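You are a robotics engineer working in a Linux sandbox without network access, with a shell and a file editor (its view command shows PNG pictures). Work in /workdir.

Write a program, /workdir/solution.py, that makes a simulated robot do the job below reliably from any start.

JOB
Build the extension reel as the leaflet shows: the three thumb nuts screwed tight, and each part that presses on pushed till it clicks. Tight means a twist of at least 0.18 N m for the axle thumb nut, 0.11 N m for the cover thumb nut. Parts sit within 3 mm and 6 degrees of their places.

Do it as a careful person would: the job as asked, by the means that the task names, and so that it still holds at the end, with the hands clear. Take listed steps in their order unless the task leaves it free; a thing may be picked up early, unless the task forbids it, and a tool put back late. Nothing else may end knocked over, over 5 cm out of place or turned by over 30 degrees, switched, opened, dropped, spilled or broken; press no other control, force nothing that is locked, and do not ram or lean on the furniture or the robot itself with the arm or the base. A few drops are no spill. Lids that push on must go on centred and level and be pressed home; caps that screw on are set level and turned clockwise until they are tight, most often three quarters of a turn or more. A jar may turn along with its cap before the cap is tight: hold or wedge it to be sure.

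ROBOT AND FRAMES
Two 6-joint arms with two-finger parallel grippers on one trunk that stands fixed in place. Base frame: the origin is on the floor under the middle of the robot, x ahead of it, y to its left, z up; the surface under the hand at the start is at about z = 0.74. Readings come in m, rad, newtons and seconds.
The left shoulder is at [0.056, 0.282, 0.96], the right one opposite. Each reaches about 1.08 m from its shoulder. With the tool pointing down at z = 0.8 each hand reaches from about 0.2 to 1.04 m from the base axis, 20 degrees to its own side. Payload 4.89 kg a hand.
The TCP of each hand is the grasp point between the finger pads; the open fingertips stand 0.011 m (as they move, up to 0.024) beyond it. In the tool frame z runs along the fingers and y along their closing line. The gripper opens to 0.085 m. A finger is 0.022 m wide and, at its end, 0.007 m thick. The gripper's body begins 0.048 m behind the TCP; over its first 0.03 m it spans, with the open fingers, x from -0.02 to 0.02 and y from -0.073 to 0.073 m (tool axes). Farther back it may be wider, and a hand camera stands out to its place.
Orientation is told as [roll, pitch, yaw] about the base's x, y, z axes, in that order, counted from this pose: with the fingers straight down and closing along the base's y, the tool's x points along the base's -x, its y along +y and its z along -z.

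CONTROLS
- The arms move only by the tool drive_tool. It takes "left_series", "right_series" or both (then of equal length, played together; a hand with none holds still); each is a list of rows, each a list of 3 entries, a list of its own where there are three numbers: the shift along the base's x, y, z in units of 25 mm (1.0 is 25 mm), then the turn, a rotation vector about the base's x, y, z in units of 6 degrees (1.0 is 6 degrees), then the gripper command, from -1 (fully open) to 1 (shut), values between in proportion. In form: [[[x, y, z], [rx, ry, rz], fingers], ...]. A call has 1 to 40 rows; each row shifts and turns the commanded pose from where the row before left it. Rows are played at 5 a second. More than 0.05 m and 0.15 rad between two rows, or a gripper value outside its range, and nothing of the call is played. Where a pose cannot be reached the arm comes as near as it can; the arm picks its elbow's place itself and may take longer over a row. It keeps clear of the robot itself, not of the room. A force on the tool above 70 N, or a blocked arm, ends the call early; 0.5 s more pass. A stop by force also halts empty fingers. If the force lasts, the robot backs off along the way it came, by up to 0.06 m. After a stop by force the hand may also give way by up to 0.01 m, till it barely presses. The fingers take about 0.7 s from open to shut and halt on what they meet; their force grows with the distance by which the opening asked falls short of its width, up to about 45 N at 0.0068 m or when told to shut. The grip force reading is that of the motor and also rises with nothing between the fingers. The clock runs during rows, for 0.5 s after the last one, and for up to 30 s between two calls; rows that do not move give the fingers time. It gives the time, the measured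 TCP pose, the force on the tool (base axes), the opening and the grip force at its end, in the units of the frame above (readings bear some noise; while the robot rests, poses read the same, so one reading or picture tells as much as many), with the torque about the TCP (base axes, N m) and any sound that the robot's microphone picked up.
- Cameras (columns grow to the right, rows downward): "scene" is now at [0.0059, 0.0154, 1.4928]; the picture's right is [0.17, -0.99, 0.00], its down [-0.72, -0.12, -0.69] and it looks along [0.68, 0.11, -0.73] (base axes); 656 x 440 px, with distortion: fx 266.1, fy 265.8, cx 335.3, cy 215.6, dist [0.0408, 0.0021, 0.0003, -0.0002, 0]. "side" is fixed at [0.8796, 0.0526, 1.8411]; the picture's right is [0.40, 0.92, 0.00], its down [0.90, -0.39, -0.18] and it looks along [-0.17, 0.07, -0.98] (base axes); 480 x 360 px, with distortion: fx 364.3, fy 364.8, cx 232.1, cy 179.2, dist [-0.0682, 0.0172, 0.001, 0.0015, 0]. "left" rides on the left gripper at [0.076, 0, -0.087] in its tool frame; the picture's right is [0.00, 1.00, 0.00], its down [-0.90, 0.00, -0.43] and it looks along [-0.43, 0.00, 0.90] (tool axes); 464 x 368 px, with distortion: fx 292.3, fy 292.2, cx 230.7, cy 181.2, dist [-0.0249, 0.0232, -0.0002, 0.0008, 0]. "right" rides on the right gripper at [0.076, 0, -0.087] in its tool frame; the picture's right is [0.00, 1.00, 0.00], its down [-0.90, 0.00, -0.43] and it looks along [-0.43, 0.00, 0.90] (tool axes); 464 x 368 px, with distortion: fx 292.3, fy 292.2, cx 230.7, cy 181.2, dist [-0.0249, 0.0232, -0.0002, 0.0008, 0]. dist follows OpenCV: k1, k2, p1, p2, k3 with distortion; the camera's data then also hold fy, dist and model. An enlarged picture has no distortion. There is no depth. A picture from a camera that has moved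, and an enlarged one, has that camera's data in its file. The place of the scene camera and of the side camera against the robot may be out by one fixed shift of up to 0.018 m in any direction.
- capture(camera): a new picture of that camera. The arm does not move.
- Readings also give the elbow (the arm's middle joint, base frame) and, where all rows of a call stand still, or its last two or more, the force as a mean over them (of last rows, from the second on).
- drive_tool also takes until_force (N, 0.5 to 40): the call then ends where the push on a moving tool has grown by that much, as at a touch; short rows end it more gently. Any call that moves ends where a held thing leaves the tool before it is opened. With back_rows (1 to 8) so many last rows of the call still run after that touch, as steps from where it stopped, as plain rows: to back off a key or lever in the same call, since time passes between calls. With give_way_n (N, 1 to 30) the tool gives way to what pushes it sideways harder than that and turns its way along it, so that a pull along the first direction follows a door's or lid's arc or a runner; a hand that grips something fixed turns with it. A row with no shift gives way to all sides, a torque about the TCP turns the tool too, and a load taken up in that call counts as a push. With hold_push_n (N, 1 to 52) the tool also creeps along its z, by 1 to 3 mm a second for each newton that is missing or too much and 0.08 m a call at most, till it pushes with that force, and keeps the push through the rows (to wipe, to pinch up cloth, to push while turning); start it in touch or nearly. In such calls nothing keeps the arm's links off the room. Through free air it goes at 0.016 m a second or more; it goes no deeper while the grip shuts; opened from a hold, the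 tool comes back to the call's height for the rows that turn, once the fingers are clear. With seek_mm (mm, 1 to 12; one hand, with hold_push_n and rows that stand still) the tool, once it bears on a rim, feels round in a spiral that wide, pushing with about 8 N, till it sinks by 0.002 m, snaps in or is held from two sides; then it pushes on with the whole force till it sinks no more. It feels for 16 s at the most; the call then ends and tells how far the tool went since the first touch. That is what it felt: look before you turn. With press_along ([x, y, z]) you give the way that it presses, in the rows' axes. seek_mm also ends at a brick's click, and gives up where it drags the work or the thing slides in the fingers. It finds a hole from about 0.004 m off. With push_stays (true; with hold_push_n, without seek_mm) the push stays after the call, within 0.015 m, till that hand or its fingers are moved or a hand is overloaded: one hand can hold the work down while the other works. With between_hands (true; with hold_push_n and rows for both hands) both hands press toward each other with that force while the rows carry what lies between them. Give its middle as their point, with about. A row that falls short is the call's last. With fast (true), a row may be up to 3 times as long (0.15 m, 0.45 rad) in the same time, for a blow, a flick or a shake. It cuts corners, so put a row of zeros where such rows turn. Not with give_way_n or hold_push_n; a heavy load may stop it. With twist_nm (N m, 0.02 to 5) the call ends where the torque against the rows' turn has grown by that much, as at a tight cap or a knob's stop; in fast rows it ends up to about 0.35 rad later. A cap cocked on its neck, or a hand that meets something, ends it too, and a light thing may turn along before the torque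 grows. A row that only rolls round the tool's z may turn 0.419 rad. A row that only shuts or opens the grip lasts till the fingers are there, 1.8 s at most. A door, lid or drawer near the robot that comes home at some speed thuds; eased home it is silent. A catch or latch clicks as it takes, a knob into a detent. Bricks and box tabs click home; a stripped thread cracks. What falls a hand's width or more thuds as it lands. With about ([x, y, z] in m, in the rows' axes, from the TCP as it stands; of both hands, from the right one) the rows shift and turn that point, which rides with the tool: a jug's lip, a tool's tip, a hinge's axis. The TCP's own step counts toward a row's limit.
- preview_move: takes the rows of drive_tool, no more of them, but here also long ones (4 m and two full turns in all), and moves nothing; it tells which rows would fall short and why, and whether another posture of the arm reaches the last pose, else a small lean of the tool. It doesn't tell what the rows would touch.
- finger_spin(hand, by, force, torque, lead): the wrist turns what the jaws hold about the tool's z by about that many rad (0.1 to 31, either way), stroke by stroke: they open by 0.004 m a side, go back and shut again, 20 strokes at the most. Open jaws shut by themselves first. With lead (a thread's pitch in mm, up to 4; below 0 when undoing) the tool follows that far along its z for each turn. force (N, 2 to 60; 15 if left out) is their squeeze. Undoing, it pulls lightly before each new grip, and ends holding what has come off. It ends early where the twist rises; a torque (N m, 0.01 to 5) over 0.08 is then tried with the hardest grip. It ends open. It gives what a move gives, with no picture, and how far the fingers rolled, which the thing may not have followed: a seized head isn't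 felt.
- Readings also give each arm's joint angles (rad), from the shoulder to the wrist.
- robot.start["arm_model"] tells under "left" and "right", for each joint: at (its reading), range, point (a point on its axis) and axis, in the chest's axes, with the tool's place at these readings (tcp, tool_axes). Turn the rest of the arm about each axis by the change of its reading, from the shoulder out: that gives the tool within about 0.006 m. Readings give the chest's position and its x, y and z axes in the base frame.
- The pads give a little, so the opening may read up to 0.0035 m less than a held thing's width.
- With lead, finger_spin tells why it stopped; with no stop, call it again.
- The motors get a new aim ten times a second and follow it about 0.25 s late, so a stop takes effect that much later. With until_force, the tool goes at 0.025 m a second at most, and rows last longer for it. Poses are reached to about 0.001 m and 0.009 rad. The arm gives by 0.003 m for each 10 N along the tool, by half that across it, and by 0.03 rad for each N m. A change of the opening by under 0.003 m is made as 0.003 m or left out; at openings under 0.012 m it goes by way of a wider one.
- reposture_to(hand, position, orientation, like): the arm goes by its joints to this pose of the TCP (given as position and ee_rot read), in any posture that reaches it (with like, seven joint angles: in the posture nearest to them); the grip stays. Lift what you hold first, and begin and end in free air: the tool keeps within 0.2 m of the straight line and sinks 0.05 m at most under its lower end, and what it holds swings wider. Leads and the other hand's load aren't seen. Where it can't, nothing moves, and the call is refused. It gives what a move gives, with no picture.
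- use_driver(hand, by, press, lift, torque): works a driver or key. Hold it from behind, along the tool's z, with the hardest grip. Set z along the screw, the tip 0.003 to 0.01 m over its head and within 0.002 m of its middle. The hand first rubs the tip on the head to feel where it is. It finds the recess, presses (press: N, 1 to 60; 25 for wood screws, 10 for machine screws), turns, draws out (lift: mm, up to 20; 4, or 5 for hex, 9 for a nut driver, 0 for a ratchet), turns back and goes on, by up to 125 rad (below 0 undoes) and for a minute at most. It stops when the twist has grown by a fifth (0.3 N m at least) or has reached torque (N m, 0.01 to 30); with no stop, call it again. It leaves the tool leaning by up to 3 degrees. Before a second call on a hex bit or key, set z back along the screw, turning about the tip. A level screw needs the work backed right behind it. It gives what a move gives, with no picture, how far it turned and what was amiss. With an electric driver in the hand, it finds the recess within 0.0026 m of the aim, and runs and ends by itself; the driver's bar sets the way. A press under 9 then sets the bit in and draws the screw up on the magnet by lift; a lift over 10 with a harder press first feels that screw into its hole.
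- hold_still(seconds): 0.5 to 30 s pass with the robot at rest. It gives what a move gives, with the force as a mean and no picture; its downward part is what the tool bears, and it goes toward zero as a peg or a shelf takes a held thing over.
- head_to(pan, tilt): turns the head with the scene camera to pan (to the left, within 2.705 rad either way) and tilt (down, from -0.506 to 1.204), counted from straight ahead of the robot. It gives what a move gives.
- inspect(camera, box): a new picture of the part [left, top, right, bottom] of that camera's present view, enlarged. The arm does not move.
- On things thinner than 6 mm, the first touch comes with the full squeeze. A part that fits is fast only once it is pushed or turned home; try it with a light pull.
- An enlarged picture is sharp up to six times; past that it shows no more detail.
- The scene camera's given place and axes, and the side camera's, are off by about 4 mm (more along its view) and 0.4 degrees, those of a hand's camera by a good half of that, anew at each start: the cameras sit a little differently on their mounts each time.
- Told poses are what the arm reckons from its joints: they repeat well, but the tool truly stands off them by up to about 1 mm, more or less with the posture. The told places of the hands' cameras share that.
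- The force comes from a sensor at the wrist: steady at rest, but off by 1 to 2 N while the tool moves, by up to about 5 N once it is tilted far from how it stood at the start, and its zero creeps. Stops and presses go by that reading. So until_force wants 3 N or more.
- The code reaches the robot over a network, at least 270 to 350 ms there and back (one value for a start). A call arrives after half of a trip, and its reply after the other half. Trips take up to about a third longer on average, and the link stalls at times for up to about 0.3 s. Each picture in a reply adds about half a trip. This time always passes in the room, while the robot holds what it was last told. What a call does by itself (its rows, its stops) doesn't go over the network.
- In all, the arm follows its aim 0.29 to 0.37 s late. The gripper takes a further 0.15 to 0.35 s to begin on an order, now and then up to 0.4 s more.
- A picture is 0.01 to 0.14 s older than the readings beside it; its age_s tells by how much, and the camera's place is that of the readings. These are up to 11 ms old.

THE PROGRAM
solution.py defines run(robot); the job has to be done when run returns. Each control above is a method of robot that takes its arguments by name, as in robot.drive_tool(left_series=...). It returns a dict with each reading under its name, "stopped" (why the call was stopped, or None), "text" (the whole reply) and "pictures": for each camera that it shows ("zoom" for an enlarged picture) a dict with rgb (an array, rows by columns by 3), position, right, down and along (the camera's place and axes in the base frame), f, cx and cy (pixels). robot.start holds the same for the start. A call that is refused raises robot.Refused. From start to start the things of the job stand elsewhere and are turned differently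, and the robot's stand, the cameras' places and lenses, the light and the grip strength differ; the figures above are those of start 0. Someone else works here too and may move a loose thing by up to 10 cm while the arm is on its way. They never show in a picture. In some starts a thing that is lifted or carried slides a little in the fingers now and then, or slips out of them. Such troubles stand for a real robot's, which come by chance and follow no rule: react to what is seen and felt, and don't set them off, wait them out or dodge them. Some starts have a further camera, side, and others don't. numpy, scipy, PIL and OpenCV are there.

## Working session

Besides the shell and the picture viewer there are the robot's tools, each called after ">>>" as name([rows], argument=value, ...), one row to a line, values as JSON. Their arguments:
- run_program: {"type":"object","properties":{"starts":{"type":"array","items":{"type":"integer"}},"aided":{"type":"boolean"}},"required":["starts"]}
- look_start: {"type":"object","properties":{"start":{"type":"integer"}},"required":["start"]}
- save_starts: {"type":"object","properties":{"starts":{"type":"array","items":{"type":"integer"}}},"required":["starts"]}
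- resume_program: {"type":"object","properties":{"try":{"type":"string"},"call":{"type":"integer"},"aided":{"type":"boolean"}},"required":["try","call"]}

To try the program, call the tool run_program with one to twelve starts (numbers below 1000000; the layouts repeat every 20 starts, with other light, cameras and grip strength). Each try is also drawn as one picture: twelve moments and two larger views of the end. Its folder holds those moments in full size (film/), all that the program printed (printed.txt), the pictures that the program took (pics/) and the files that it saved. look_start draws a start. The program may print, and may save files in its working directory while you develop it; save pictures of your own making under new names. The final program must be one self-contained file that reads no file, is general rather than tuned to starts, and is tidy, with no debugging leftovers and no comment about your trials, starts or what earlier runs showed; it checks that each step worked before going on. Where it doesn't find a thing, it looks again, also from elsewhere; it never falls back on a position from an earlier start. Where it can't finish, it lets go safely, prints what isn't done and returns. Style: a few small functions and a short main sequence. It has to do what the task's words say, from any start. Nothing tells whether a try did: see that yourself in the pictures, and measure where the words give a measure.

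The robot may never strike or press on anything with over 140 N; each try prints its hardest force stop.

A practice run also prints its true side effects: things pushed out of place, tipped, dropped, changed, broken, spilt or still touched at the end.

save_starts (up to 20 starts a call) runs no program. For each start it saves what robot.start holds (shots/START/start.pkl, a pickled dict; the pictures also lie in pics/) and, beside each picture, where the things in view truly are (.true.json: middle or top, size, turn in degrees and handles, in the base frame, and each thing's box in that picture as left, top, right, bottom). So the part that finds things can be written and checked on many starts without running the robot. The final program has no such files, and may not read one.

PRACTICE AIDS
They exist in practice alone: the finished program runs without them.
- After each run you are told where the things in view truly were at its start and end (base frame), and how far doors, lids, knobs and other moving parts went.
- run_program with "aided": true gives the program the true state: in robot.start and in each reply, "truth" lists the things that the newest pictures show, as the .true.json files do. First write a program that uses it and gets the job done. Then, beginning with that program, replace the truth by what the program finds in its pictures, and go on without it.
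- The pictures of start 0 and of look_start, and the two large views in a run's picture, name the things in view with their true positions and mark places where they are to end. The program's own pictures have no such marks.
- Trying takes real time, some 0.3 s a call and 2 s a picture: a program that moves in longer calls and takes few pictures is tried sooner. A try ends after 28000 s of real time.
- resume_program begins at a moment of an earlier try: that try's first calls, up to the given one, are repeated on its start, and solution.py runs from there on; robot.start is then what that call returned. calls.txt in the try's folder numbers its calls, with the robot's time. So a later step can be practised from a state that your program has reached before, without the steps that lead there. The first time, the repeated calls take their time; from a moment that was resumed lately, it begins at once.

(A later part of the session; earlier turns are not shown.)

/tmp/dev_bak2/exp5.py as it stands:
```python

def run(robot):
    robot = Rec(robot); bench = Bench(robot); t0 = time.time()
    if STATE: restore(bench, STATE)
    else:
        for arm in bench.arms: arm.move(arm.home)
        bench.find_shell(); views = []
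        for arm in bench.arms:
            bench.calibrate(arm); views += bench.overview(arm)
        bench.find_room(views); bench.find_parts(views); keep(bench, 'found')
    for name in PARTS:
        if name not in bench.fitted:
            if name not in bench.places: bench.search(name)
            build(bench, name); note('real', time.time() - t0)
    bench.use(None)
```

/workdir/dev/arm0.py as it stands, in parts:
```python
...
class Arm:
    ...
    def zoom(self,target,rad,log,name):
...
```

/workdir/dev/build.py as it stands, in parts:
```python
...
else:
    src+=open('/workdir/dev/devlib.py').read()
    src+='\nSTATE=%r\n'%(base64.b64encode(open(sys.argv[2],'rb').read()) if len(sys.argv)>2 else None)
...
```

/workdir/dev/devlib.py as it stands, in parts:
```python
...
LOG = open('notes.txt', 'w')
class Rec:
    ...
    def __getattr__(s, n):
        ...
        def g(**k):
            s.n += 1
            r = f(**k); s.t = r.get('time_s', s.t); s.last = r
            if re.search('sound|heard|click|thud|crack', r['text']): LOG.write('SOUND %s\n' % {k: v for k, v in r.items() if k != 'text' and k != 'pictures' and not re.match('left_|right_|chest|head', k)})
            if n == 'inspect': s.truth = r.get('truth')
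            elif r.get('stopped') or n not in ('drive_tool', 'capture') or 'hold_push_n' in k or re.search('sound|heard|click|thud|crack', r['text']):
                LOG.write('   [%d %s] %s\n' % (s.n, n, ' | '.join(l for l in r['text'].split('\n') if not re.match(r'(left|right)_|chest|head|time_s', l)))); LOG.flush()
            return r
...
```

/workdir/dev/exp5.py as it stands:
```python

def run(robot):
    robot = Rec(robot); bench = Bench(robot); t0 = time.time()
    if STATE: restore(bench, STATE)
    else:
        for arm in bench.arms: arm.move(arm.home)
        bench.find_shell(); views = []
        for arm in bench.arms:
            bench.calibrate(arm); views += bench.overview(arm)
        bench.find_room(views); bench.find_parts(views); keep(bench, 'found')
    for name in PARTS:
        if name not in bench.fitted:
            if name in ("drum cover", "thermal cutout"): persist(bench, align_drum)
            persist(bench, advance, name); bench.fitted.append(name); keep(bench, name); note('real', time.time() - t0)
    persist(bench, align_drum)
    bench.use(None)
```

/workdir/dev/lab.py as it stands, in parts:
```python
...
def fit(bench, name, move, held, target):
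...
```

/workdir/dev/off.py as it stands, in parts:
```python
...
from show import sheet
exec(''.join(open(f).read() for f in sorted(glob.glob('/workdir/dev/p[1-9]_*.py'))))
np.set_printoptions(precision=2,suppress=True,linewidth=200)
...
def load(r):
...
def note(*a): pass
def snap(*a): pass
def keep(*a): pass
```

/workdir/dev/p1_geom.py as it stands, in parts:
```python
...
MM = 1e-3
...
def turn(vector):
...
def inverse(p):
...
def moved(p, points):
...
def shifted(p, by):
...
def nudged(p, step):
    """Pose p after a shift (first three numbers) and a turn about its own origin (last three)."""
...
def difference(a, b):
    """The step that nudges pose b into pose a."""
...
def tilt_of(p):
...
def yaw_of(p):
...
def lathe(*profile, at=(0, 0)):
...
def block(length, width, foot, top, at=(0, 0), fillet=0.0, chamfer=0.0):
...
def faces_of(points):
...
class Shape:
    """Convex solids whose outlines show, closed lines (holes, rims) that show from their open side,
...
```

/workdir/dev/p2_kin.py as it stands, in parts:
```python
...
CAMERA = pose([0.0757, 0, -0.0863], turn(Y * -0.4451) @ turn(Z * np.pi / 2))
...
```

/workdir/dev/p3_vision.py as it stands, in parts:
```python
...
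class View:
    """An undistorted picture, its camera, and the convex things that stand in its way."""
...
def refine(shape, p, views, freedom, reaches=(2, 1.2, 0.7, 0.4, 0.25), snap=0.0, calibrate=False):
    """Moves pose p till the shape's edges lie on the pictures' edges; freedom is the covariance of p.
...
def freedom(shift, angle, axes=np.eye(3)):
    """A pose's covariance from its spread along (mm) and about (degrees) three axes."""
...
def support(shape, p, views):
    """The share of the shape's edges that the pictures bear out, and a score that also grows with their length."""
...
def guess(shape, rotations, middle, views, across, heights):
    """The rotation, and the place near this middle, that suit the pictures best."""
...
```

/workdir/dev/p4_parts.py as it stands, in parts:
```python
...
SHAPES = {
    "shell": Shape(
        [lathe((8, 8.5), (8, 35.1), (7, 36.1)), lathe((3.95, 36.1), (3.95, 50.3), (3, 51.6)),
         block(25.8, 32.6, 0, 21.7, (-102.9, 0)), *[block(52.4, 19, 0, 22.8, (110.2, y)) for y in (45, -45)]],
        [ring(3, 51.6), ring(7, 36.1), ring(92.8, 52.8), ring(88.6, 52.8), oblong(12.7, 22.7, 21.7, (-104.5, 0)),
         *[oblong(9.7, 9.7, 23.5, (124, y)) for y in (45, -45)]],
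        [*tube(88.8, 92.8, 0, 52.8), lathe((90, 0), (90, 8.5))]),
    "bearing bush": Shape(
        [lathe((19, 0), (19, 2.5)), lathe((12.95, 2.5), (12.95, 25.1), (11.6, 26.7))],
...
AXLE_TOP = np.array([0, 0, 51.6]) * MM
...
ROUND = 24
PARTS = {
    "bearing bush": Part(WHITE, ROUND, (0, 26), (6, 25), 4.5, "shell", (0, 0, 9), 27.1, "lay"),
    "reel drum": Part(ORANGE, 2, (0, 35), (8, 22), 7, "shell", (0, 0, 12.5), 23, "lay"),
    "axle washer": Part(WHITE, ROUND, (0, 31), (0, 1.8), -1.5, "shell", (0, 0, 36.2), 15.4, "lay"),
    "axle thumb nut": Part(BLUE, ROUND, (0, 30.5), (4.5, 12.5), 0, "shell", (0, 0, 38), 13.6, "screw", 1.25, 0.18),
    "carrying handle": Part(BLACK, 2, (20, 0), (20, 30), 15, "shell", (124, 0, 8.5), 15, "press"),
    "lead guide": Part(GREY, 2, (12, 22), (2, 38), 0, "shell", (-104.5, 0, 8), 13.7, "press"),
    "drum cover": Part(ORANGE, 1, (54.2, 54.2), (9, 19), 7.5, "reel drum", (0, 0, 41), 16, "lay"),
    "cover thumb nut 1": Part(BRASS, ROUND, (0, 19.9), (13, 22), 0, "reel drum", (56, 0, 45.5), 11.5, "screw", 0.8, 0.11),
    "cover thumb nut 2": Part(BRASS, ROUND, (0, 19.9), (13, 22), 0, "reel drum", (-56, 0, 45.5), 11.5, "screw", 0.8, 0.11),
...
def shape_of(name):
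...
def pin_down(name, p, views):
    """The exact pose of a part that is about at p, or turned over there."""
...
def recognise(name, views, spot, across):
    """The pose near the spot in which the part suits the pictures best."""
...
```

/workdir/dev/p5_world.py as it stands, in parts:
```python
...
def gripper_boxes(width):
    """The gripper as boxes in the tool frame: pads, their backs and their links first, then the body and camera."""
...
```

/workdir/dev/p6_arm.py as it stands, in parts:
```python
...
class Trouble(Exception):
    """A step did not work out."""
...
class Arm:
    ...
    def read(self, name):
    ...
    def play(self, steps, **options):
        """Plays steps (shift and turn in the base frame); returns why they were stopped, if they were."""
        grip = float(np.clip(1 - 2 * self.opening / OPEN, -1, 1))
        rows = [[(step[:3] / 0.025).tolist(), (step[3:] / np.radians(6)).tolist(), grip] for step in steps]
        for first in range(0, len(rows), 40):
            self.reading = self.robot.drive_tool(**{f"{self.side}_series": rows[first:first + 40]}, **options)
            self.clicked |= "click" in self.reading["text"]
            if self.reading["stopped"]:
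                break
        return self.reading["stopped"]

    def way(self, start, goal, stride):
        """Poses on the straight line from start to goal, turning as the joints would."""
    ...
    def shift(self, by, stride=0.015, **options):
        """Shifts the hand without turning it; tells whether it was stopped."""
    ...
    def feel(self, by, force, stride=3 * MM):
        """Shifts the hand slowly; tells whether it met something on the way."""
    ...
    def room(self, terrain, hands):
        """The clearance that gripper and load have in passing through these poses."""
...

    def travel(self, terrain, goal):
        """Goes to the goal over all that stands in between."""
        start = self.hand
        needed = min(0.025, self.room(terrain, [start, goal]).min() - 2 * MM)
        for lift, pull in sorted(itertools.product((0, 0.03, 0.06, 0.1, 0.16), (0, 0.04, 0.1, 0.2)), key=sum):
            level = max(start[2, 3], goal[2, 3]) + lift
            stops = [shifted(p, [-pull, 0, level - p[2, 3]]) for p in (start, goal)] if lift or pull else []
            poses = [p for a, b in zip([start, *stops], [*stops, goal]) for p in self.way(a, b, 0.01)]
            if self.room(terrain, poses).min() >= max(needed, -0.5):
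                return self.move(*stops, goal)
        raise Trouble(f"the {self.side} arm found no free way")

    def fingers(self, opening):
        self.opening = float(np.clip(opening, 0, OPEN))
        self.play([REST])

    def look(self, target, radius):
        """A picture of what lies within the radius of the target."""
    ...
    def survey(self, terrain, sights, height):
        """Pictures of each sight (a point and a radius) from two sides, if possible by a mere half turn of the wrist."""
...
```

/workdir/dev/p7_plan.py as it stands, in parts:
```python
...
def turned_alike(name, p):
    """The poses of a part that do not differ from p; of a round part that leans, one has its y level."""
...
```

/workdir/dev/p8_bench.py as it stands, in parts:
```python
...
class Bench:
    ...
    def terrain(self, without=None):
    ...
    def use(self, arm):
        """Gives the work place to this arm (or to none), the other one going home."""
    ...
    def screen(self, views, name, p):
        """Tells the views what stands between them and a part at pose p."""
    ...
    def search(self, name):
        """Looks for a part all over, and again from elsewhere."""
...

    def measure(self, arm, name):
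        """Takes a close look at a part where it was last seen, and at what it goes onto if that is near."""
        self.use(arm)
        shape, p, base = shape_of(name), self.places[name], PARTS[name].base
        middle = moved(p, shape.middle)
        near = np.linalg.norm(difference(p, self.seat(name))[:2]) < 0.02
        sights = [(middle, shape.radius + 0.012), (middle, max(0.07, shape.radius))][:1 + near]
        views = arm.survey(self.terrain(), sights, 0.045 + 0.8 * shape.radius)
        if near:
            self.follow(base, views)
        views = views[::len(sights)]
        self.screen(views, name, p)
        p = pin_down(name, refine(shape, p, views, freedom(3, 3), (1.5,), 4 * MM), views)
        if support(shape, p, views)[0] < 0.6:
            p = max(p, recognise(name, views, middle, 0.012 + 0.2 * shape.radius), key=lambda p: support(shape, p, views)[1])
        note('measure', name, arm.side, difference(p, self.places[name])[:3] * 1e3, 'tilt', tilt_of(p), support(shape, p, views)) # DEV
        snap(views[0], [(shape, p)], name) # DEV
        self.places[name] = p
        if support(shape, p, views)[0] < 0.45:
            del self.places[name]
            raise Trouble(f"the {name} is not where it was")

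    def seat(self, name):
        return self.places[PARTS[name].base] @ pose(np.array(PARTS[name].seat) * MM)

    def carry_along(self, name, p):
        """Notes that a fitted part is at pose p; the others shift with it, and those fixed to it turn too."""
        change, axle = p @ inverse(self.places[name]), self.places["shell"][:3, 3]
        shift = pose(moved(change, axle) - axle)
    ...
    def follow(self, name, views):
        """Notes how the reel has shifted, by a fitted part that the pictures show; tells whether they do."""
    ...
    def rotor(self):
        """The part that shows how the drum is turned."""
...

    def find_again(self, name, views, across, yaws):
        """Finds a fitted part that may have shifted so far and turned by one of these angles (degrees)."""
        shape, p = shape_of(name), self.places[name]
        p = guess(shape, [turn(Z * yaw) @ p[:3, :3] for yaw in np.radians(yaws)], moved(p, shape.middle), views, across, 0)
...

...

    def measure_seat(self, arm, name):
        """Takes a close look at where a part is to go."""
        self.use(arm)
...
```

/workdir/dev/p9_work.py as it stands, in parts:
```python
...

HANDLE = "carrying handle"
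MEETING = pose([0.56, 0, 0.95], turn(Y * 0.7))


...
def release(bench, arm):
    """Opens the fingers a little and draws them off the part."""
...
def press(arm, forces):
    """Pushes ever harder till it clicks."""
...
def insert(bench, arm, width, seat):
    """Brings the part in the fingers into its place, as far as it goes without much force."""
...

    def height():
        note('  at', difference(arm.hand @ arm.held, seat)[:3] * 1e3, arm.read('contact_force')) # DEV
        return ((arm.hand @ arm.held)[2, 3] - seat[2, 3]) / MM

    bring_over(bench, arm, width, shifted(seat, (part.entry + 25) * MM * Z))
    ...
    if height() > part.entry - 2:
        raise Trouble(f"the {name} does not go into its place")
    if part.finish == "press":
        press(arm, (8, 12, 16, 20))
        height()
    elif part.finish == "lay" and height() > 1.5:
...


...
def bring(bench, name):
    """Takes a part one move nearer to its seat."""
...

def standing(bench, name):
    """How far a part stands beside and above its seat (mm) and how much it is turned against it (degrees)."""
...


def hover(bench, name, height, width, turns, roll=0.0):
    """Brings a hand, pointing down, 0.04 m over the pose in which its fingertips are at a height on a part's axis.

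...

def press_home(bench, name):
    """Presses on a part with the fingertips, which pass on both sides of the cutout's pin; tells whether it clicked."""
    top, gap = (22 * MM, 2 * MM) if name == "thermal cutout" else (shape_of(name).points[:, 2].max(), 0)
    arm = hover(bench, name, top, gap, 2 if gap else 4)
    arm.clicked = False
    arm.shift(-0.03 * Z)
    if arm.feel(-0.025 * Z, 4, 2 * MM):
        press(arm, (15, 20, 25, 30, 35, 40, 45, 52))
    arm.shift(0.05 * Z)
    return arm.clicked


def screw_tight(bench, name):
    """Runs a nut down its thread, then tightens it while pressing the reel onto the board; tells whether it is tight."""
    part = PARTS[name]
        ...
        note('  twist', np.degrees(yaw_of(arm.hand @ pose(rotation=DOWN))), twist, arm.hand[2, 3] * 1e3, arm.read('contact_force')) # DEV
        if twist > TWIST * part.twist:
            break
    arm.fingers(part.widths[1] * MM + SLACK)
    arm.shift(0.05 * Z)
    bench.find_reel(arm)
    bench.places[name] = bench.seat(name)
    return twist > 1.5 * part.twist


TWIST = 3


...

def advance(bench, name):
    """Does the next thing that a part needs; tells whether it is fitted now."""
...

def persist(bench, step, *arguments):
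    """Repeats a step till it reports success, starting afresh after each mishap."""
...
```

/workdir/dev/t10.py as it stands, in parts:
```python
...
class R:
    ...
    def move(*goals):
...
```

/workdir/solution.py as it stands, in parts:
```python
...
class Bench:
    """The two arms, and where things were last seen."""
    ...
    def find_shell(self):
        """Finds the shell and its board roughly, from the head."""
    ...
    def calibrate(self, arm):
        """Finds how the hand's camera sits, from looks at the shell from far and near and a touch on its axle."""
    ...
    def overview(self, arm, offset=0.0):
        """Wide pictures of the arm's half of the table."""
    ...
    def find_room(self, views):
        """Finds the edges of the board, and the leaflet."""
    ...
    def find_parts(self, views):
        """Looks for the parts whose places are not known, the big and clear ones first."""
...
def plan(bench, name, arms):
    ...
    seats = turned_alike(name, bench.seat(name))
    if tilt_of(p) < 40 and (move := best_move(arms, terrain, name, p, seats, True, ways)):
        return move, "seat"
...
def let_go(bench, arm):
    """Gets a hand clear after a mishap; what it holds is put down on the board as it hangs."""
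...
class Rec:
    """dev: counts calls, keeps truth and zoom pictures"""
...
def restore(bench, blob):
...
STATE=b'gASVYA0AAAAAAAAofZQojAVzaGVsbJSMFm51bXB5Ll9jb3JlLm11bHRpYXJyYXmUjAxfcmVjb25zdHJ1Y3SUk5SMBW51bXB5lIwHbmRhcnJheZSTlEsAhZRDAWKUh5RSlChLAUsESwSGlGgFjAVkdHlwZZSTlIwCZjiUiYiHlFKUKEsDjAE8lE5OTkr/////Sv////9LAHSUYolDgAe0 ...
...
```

```bash
cd /workdir; cat > dev/ed.py <<'EOF'
def sub(f, a, b, cnt=1):
    f='/workdir/dev/'+f; s=open(f).read(); assert a in s, (f,a); open(f,'w').write(s.replace(a,b,cnt))
def between(f, a, b, new):
    f='/workdir/dev/'+f; s=open(f).read(); i=s.index(a); j=s.index(b,i) if b else len(s); open(f,'w').write(s[:i]+new+s[j:])
G,K,V,P,T,A,L,B,W='p1_geom.py p2_kin.py p3_vision.py p4_parts.py p5_world.py p6_arm.py p7_plan.py p8_bench.py p9_work.py'.split()
EOF
cd dev; python3 - <<'EOF'
from ed import *
sub(P,'(0, 0, 41), 16, "lay"','(0, 0, 41.4), 15.6, "lay"')
sub(P,'56, 0, 45.5), 11.5','56, 0, 46.3), 10.7',2)
sub(P,'''    "bearing bush": Shape(''','''    "closed shell": Shape(
        [lathe((93.6, 53.9), (93.6, 56.9), (92.1, 58.4)), block(20, 114, 23.5, 43.5, (124, 0), fillet=5),
         block(12, 22, 8, 48, (-104.5, 0), fillet=2)], [], [lathe((92.8, 0), (92.8, 52.8))]),
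    "bearing bush": Shape(''')
sub(A,'self.clicked |= "click" in self.reading["text"]','self.clicked |= any(sound in str(self.reading.get("heard")) for sound in ("snap", "click"))')
between(A,'    def travel(','    def fingers(','''    def travel(self, terrain, goal):
        """Goes to the goal well over all that stands in between; only right above its ends may the way be tight."""
        start = self.hand
        ends = np.array([start, goal])
        tight = self.room(terrain, ends) - 4 * MM
        for lift, pull in sorted(itertools.product((0, 0.03, 0.06, 0.1, 0.16), (0, 0.04, 0.1, 0.2)), key=sum):
            level = max(start[2, 3], goal[2, 3]) + lift
            stops = [shifted(p, [-pull, 0, level - p[2, 3]]) for p in ends] if lift or pull else []
            poses = np.array([p for a, b in zip([start, *stops], [*stops, goal]) for p in self.way(a, b, 5 * MM)])
            apart = poses[:, None] - ends
            aside = np.linalg.norm(apart[..., :2, 3], axis=2) + 0.07 * np.linalg.norm(apart[..., :3, :3], axis=(2, 3))
            needed = np.where(aside < 3 * MM, tight, tight.clip(-0.02) + 1.5 * aside).min(1)
            if (self.room(terrain, poses) >= np.minimum(needed, 0.025 if self.load else 0.017)).all():
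                return self.move(*stops, goal)
        raise Trouble(f"the {self.side} arm found no free way")

''')
between(B,'    def measure(','    def seat(','''    def measure(self, arm, name):
        """Takes a close look at a part where it was last seen; of a fitted one, also at what it sits on."""
        self.use(arm)
        shape, base, fitted = shape_of(name), PARTS[name].base, name in self.fitted
        for _ in range(2):
            middle = moved(self.places[name], shape.middle)
            sights = [(middle, shape.radius + 0.012), (middle, max(0.07, shape.radius))][:1 + fitted]
            views = arm.survey(self.terrain(), sights, 0.045 + 0.8 * shape.radius)
            if not fitted or self.follow(self.rotor() if base == "reel drum" else base, views):
                break
            self.find_reel(arm)
        views, p = views[::len(sights)], self.places[name]
        self.screen(views, name, p)
        p = pin_down(name, refine(shape, p, views, freedom(3, 3), (1.5,), 4 * MM), views)
        if support(shape, p, views)[0] < 0.6:
            p = max(p, recognise(name, views, middle, 0.012 + 0.2 * shape.radius), key=lambda p: support(shape, p, views)[1])
        note('measure', name, arm.side, difference(p, self.places[name])[:3] * 1e3, 'tilt', tilt_of(p), support(shape, p, views)) # DEV
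        snap(views[0], [(shape, p)], name) # DEV
        self.places[name] = p
        if support(shape, p, views)[0] < 0.45:
            self.forget(name)
            raise Trouble(f"the {name} is not where it was")

    def forget(self, name):
        self.places.pop(name, None)
        self.fitted = [other for other in self.fitted if other != name]

''')
between(B,'    def find_again(','    def measure_seat(','''    def find_again(self, name, shape, views, across, yaws):
        """Finds a fitted part that may have shifted so far and turned by one of these angles (degrees)."""
        p = self.places[name]
        for across, yaws in ((across, yaws), (min(across, 0.012), np.arange(-8, 9))):
            p = guess(shape, [turn(Z * yaw) @ p[:3, :3] for yaw in np.radians(yaws)], moved(p, shape.middle), views, across, 0)
        p = refine(shape, p, views, freedom((3, 3, 1), (0.01, 0.01, 2)))
        note('find_again', name, difference(p, self.places[name])[:3] * 1e3, np.degrees(difference(p, self.places[name])[5]), support(shape, p, views)) # DEV
        snap(views[0], [(shape, p)], name) # DEV
        if support(shape, p, views)[0] < 0.4:
            raise Trouble(f"the {name} is not to be seen")
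        self.carry_along(name, p)

    def find_reel(self, arm):
        """Finds from above how the shell stands, and how the drum is turned in it."""
        self.use(arm)
        views = arm.survey(self.terrain(), [(moved(self.places["shell"], [0.02, 0, 0.03]), 1.0)], 0.19)
        self.find_again("shell", SHAPES["closed shell" if self.rotor() == "drum cover" else "shell"], views, 0.12, np.arange(-40, 41, 4))
        if name := self.rotor():
            views = arm.survey(self.terrain(), [(moved(self.places["shell"], AXLE_TOP), 0.075)], 0.11)
            self.screen(views, name, self.places[name])
            self.find_again(name, shape_of(name), views, 0.006, np.arange(-180, 180, 2) / PARTS[name].alike)

''')
sub(W,'''        raise Trouble(f"the {name} does not go into its place")
''','''        raise Trouble(f"the {name} does not go into its place")
    if height() < -2.2:
        raise Trouble(f"the place for the {name} is not where it was")
''')
sub(W,'''        height()
    release(bench, arm)
''','''        height()
    bench.fitted.append(name)
    release(bench, arm)
''')
sub(W,'''    def height():
        note('  at', difference(arm.hand @ arm.held, seat)[:3] * 1e3, arm.read('contact_force')) # DEV
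''','''    def height():
        if arm.reading is not LAST[0]: LAST[0] = arm.reading; note('  at', difference(arm.hand @ arm.held, seat)[:3] * 1e3, arm.read('contact_force')) # DEV
''')
sub(W,'HANDLE = "carrying handle"\n','HANDLE = "carrying handle"\nLAST = [0] # DEV\n')
between(W,'def press_home(','def screw_tight','''def press_home(bench, name):
    """Presses on a part with the fingertips, which pass on both sides of the cutout's pin; tells whether they bore on it."""
    top, gap = (22 * MM, 2 * MM) if name == "thermal cutout" else (shape_of(name).points[:, 2].max(), 0)
    arm = hover(bench, name, top, gap, 2 if gap else 4)
    arm.clicked = False
    arm.shift(-0.03 * Z)
    touched = arm.feel(-0.015 * Z, 4, 2 * MM)
    if touched:
        press(arm, (15, 20, 25, 30, 35, 40, 45, 52))
    arm.shift(0.05 * Z)
    return touched


''')
sub(W,'''        if twist > TWIST * part.twist:
            break
''','''        if twist > 1.7 * part.twist:
            break
''')
sub(W,'''    bench.find_reel(arm)
    bench.places[name] = bench.seat(name)
    return twist > 1.5 * part.twist


TWIST = 3
''','''    bench.places[name] = bench.seat(name)
    bench.find_reel(arm)
    return twist > 1.7 * part.twist
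''')
between(W,'def standing(','def hover(','''def sits(bench, name, height):
    """Looks whether a part is in its place, at most so high (mm) above its seat."""
    bench.measure(bench.active, name)
    seat = bench.seat(name)
    bench.places[name] = min(turned_alike(name, bench.places[name]), key=lambda p: np.linalg.norm(difference(p, seat)[3:]))
    off = difference(bench.places[name], seat)
    note('standing', name, off[:3] * 1e3, np.degrees(off[3:])) # DEV
    turned = np.linalg.norm(off[3:5 if PARTS[name].alike == ROUND else 6])
    return np.linalg.norm(off[:2]) < 3 * MM and -2.5 < off[2] / MM < height and turned < np.radians(6)


''')
between(W,'def advance(','def persist(','''def fit(bench, name):
    """Does the next thing that a part needs; tells whether it is in its place and fast now."""
    part = PARTS[name]
    if name not in bench.fitted:
        if name not in bench.places:
            bench.search(name)
        bring(bench, name)
        return False
    keep(bench, name + ' in')  # DEV
    fast = part.finish == "lay" or (part.finish == "press" and bench.active.clicked)
    if not sits(bench, name, 2 if part.finish == "lay" else part.entry - 2):
        bench.fitted.remove(name)
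        return False
    return fast or ((screw_tight if part.finish == "screw" else press_home)(bench, name) and sits(bench, name, 1.8))


''')
sub('exp5.py','persist(bench, advance, name); bench.fitted.append(name); ','persist(bench, fit, name); ')
sub('exp5.py','if name not in bench.fitted:','if name not in bench.fitted[:-1]:')
sub('exp5.py','if name in ("drum cover", "thermal cutout"): persist','if name in ("drum cover", "thermal cutout") and name not in bench.fitted: persist')
sub('devlib.py',"""            if re.search('sound|heard|click|thud|crack', r['text']): LOG.write('SOUND %s\\n' % {k: v for k, v in r.items() if k != 'text' and k != 'pictures' and not re.match('left_|right_|chest|head', k)})\n""","            if n == 'inspect' and r.get('heard'): LOG.write('SOUND %s\\n' % r['heard'])\n")
EOF
cd ..; OMP_NUM_THREADS=1 python3 dev/t10.py; cat > dev/t11.py <<'EOF'
import sys; sys.path.insert(0,'/workdir/dev')
from off import *
import json,os
r='/workdir/runs/015_start22/'
fs=sorted(glob.glob(r+'pics/*zoom.json'),key=lambda f:int(os.path.basename(f).split('_')[0]))
def view(f,mount):
    d=json.load(open(f)); d['rgb']=cv2.imread(f[:-4]+'png')[:,:,::-1]; v=View(d,mount)
    v.screens=v.fingers=[faces_of(moved(v.told@inverse(CAMERA),b)) for b in gripper_boxes(.085)[:6]]; return v
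places,arms,_,fitted=pickle.load(open(r+'state_514.pkl','rb'))
wide=[f for f in fs if json.load(open(f))['f']<300]
print([os.path.basename(f) for f in wide])
ims=[]
for k in range(len(wide)-8,len(wide)-2,2):
    views=[view(f,arms[1][0]) for f in wide[k:k+2]]
    shape=SHAPES['closed shell']; p=nudged(places['shell'],np.array([.04,-.05,0,0,0,.2])); t=time.time()
    for across, yaws in ((0.12, np.arange(-40,41,4)), (0.012, np.arange(-8, 9))):
        p = guess(shape, [turn(Z * yaw) @ p[:3, :3] for yaw in np.radians(yaws)], moved(p, shape.middle), views, across, 0)
    p = refine(shape, p, views, freedom((3, 3, 1), (0.01, 0.01, 2)))
    print(p[:3,3]*1e3,np.degrees(yaw_of(p)),support(shape,p,views),time.time()-t)
EOF
OMP_NUM_THREADS=1 python3 dev/t11.py
```

```text
lead guide seat legs 3 least true gap of the load (mm): 25.0
drum cover seat legs 3 least true gap of the load (mm): 25.0
['334_zoom.json', '336_zoom.json', '474_zoom.json', '476_zoom.json', '488_zoom.json', '490_zoom.json', '513_zoom.json', '532_zoom.json', '534_zoom.json', '557_zoom.json', '633_zoom.json', '635_zoom.json', '706_zoom.json', '708_zoom.json', '723_zoom.json', '725_zoom.json', '733_zoom.json', '735_zoom.json']
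[690.57 -95.75 752.  ] 17.14207379698073 (np.float32(0.7505486), np.float32(309.3363)) 0.17086362838745117
[697.94 -87.31 752.09] 13.300808139152704 (np.float32(0.75416833), np.float32(318.61356)) 0.17235755920410156
[703.27 -91.53 751.66] 19.048781929881827 (np.float32(0.50670034), np.float32(165.5047)) 0.16678833961486816
```

```bash
cd /workdir/dev; python3 - <<'EOF'
from ed import *
sub(W,'''    if tilt_of(p) < 40 and (move''','''    stuck = np.linalg.norm(difference(p, seats[0])[:2]) < 0.015
    if tilt_of(p) < 40 and not stuck and (move''')
open('exp5.py','w').write('''
def run(robot):
    import traceback
    robot = Rec(robot); bench = Bench(robot); t0 = time.time()
    if STATE: restore(bench, STATE)
    else:
        for arm in bench.arms: arm.move(arm.home)
        bench.find_shell(); views = []
        for arm in bench.arms:
            bench.calibrate(arm); views += bench.overview(arm)
        bench.find_room(views); bench.find_parts(views); keep(bench, 'found')
    def step(*a):
        try: persist(bench, *a)
        except Exception:
            print('FAILED', a[1:]); note('FAILED', a[1:], traceback.format_exc()[-900:])
            for arm in bench.arms: let_go(bench, arm)
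    for name in PARTS:
        if name not in bench.fitted[:-1]:
            if name in ("drum cover", "thermal cutout") and name not in bench.fitted: step(align_drum)
            if PARTS[name].base in bench.fitted: step(fit, name); keep(bench, name); note('real', time.time() - t0)
    step(align_drum)
    bench.use(None)
''')
EOF
cd ..; python3 dev/build.py exp5; python3 -m pyflakes solution.py 2>&1 | head
```

```text
1594 lines
python3.13: No module named pyflakes
```

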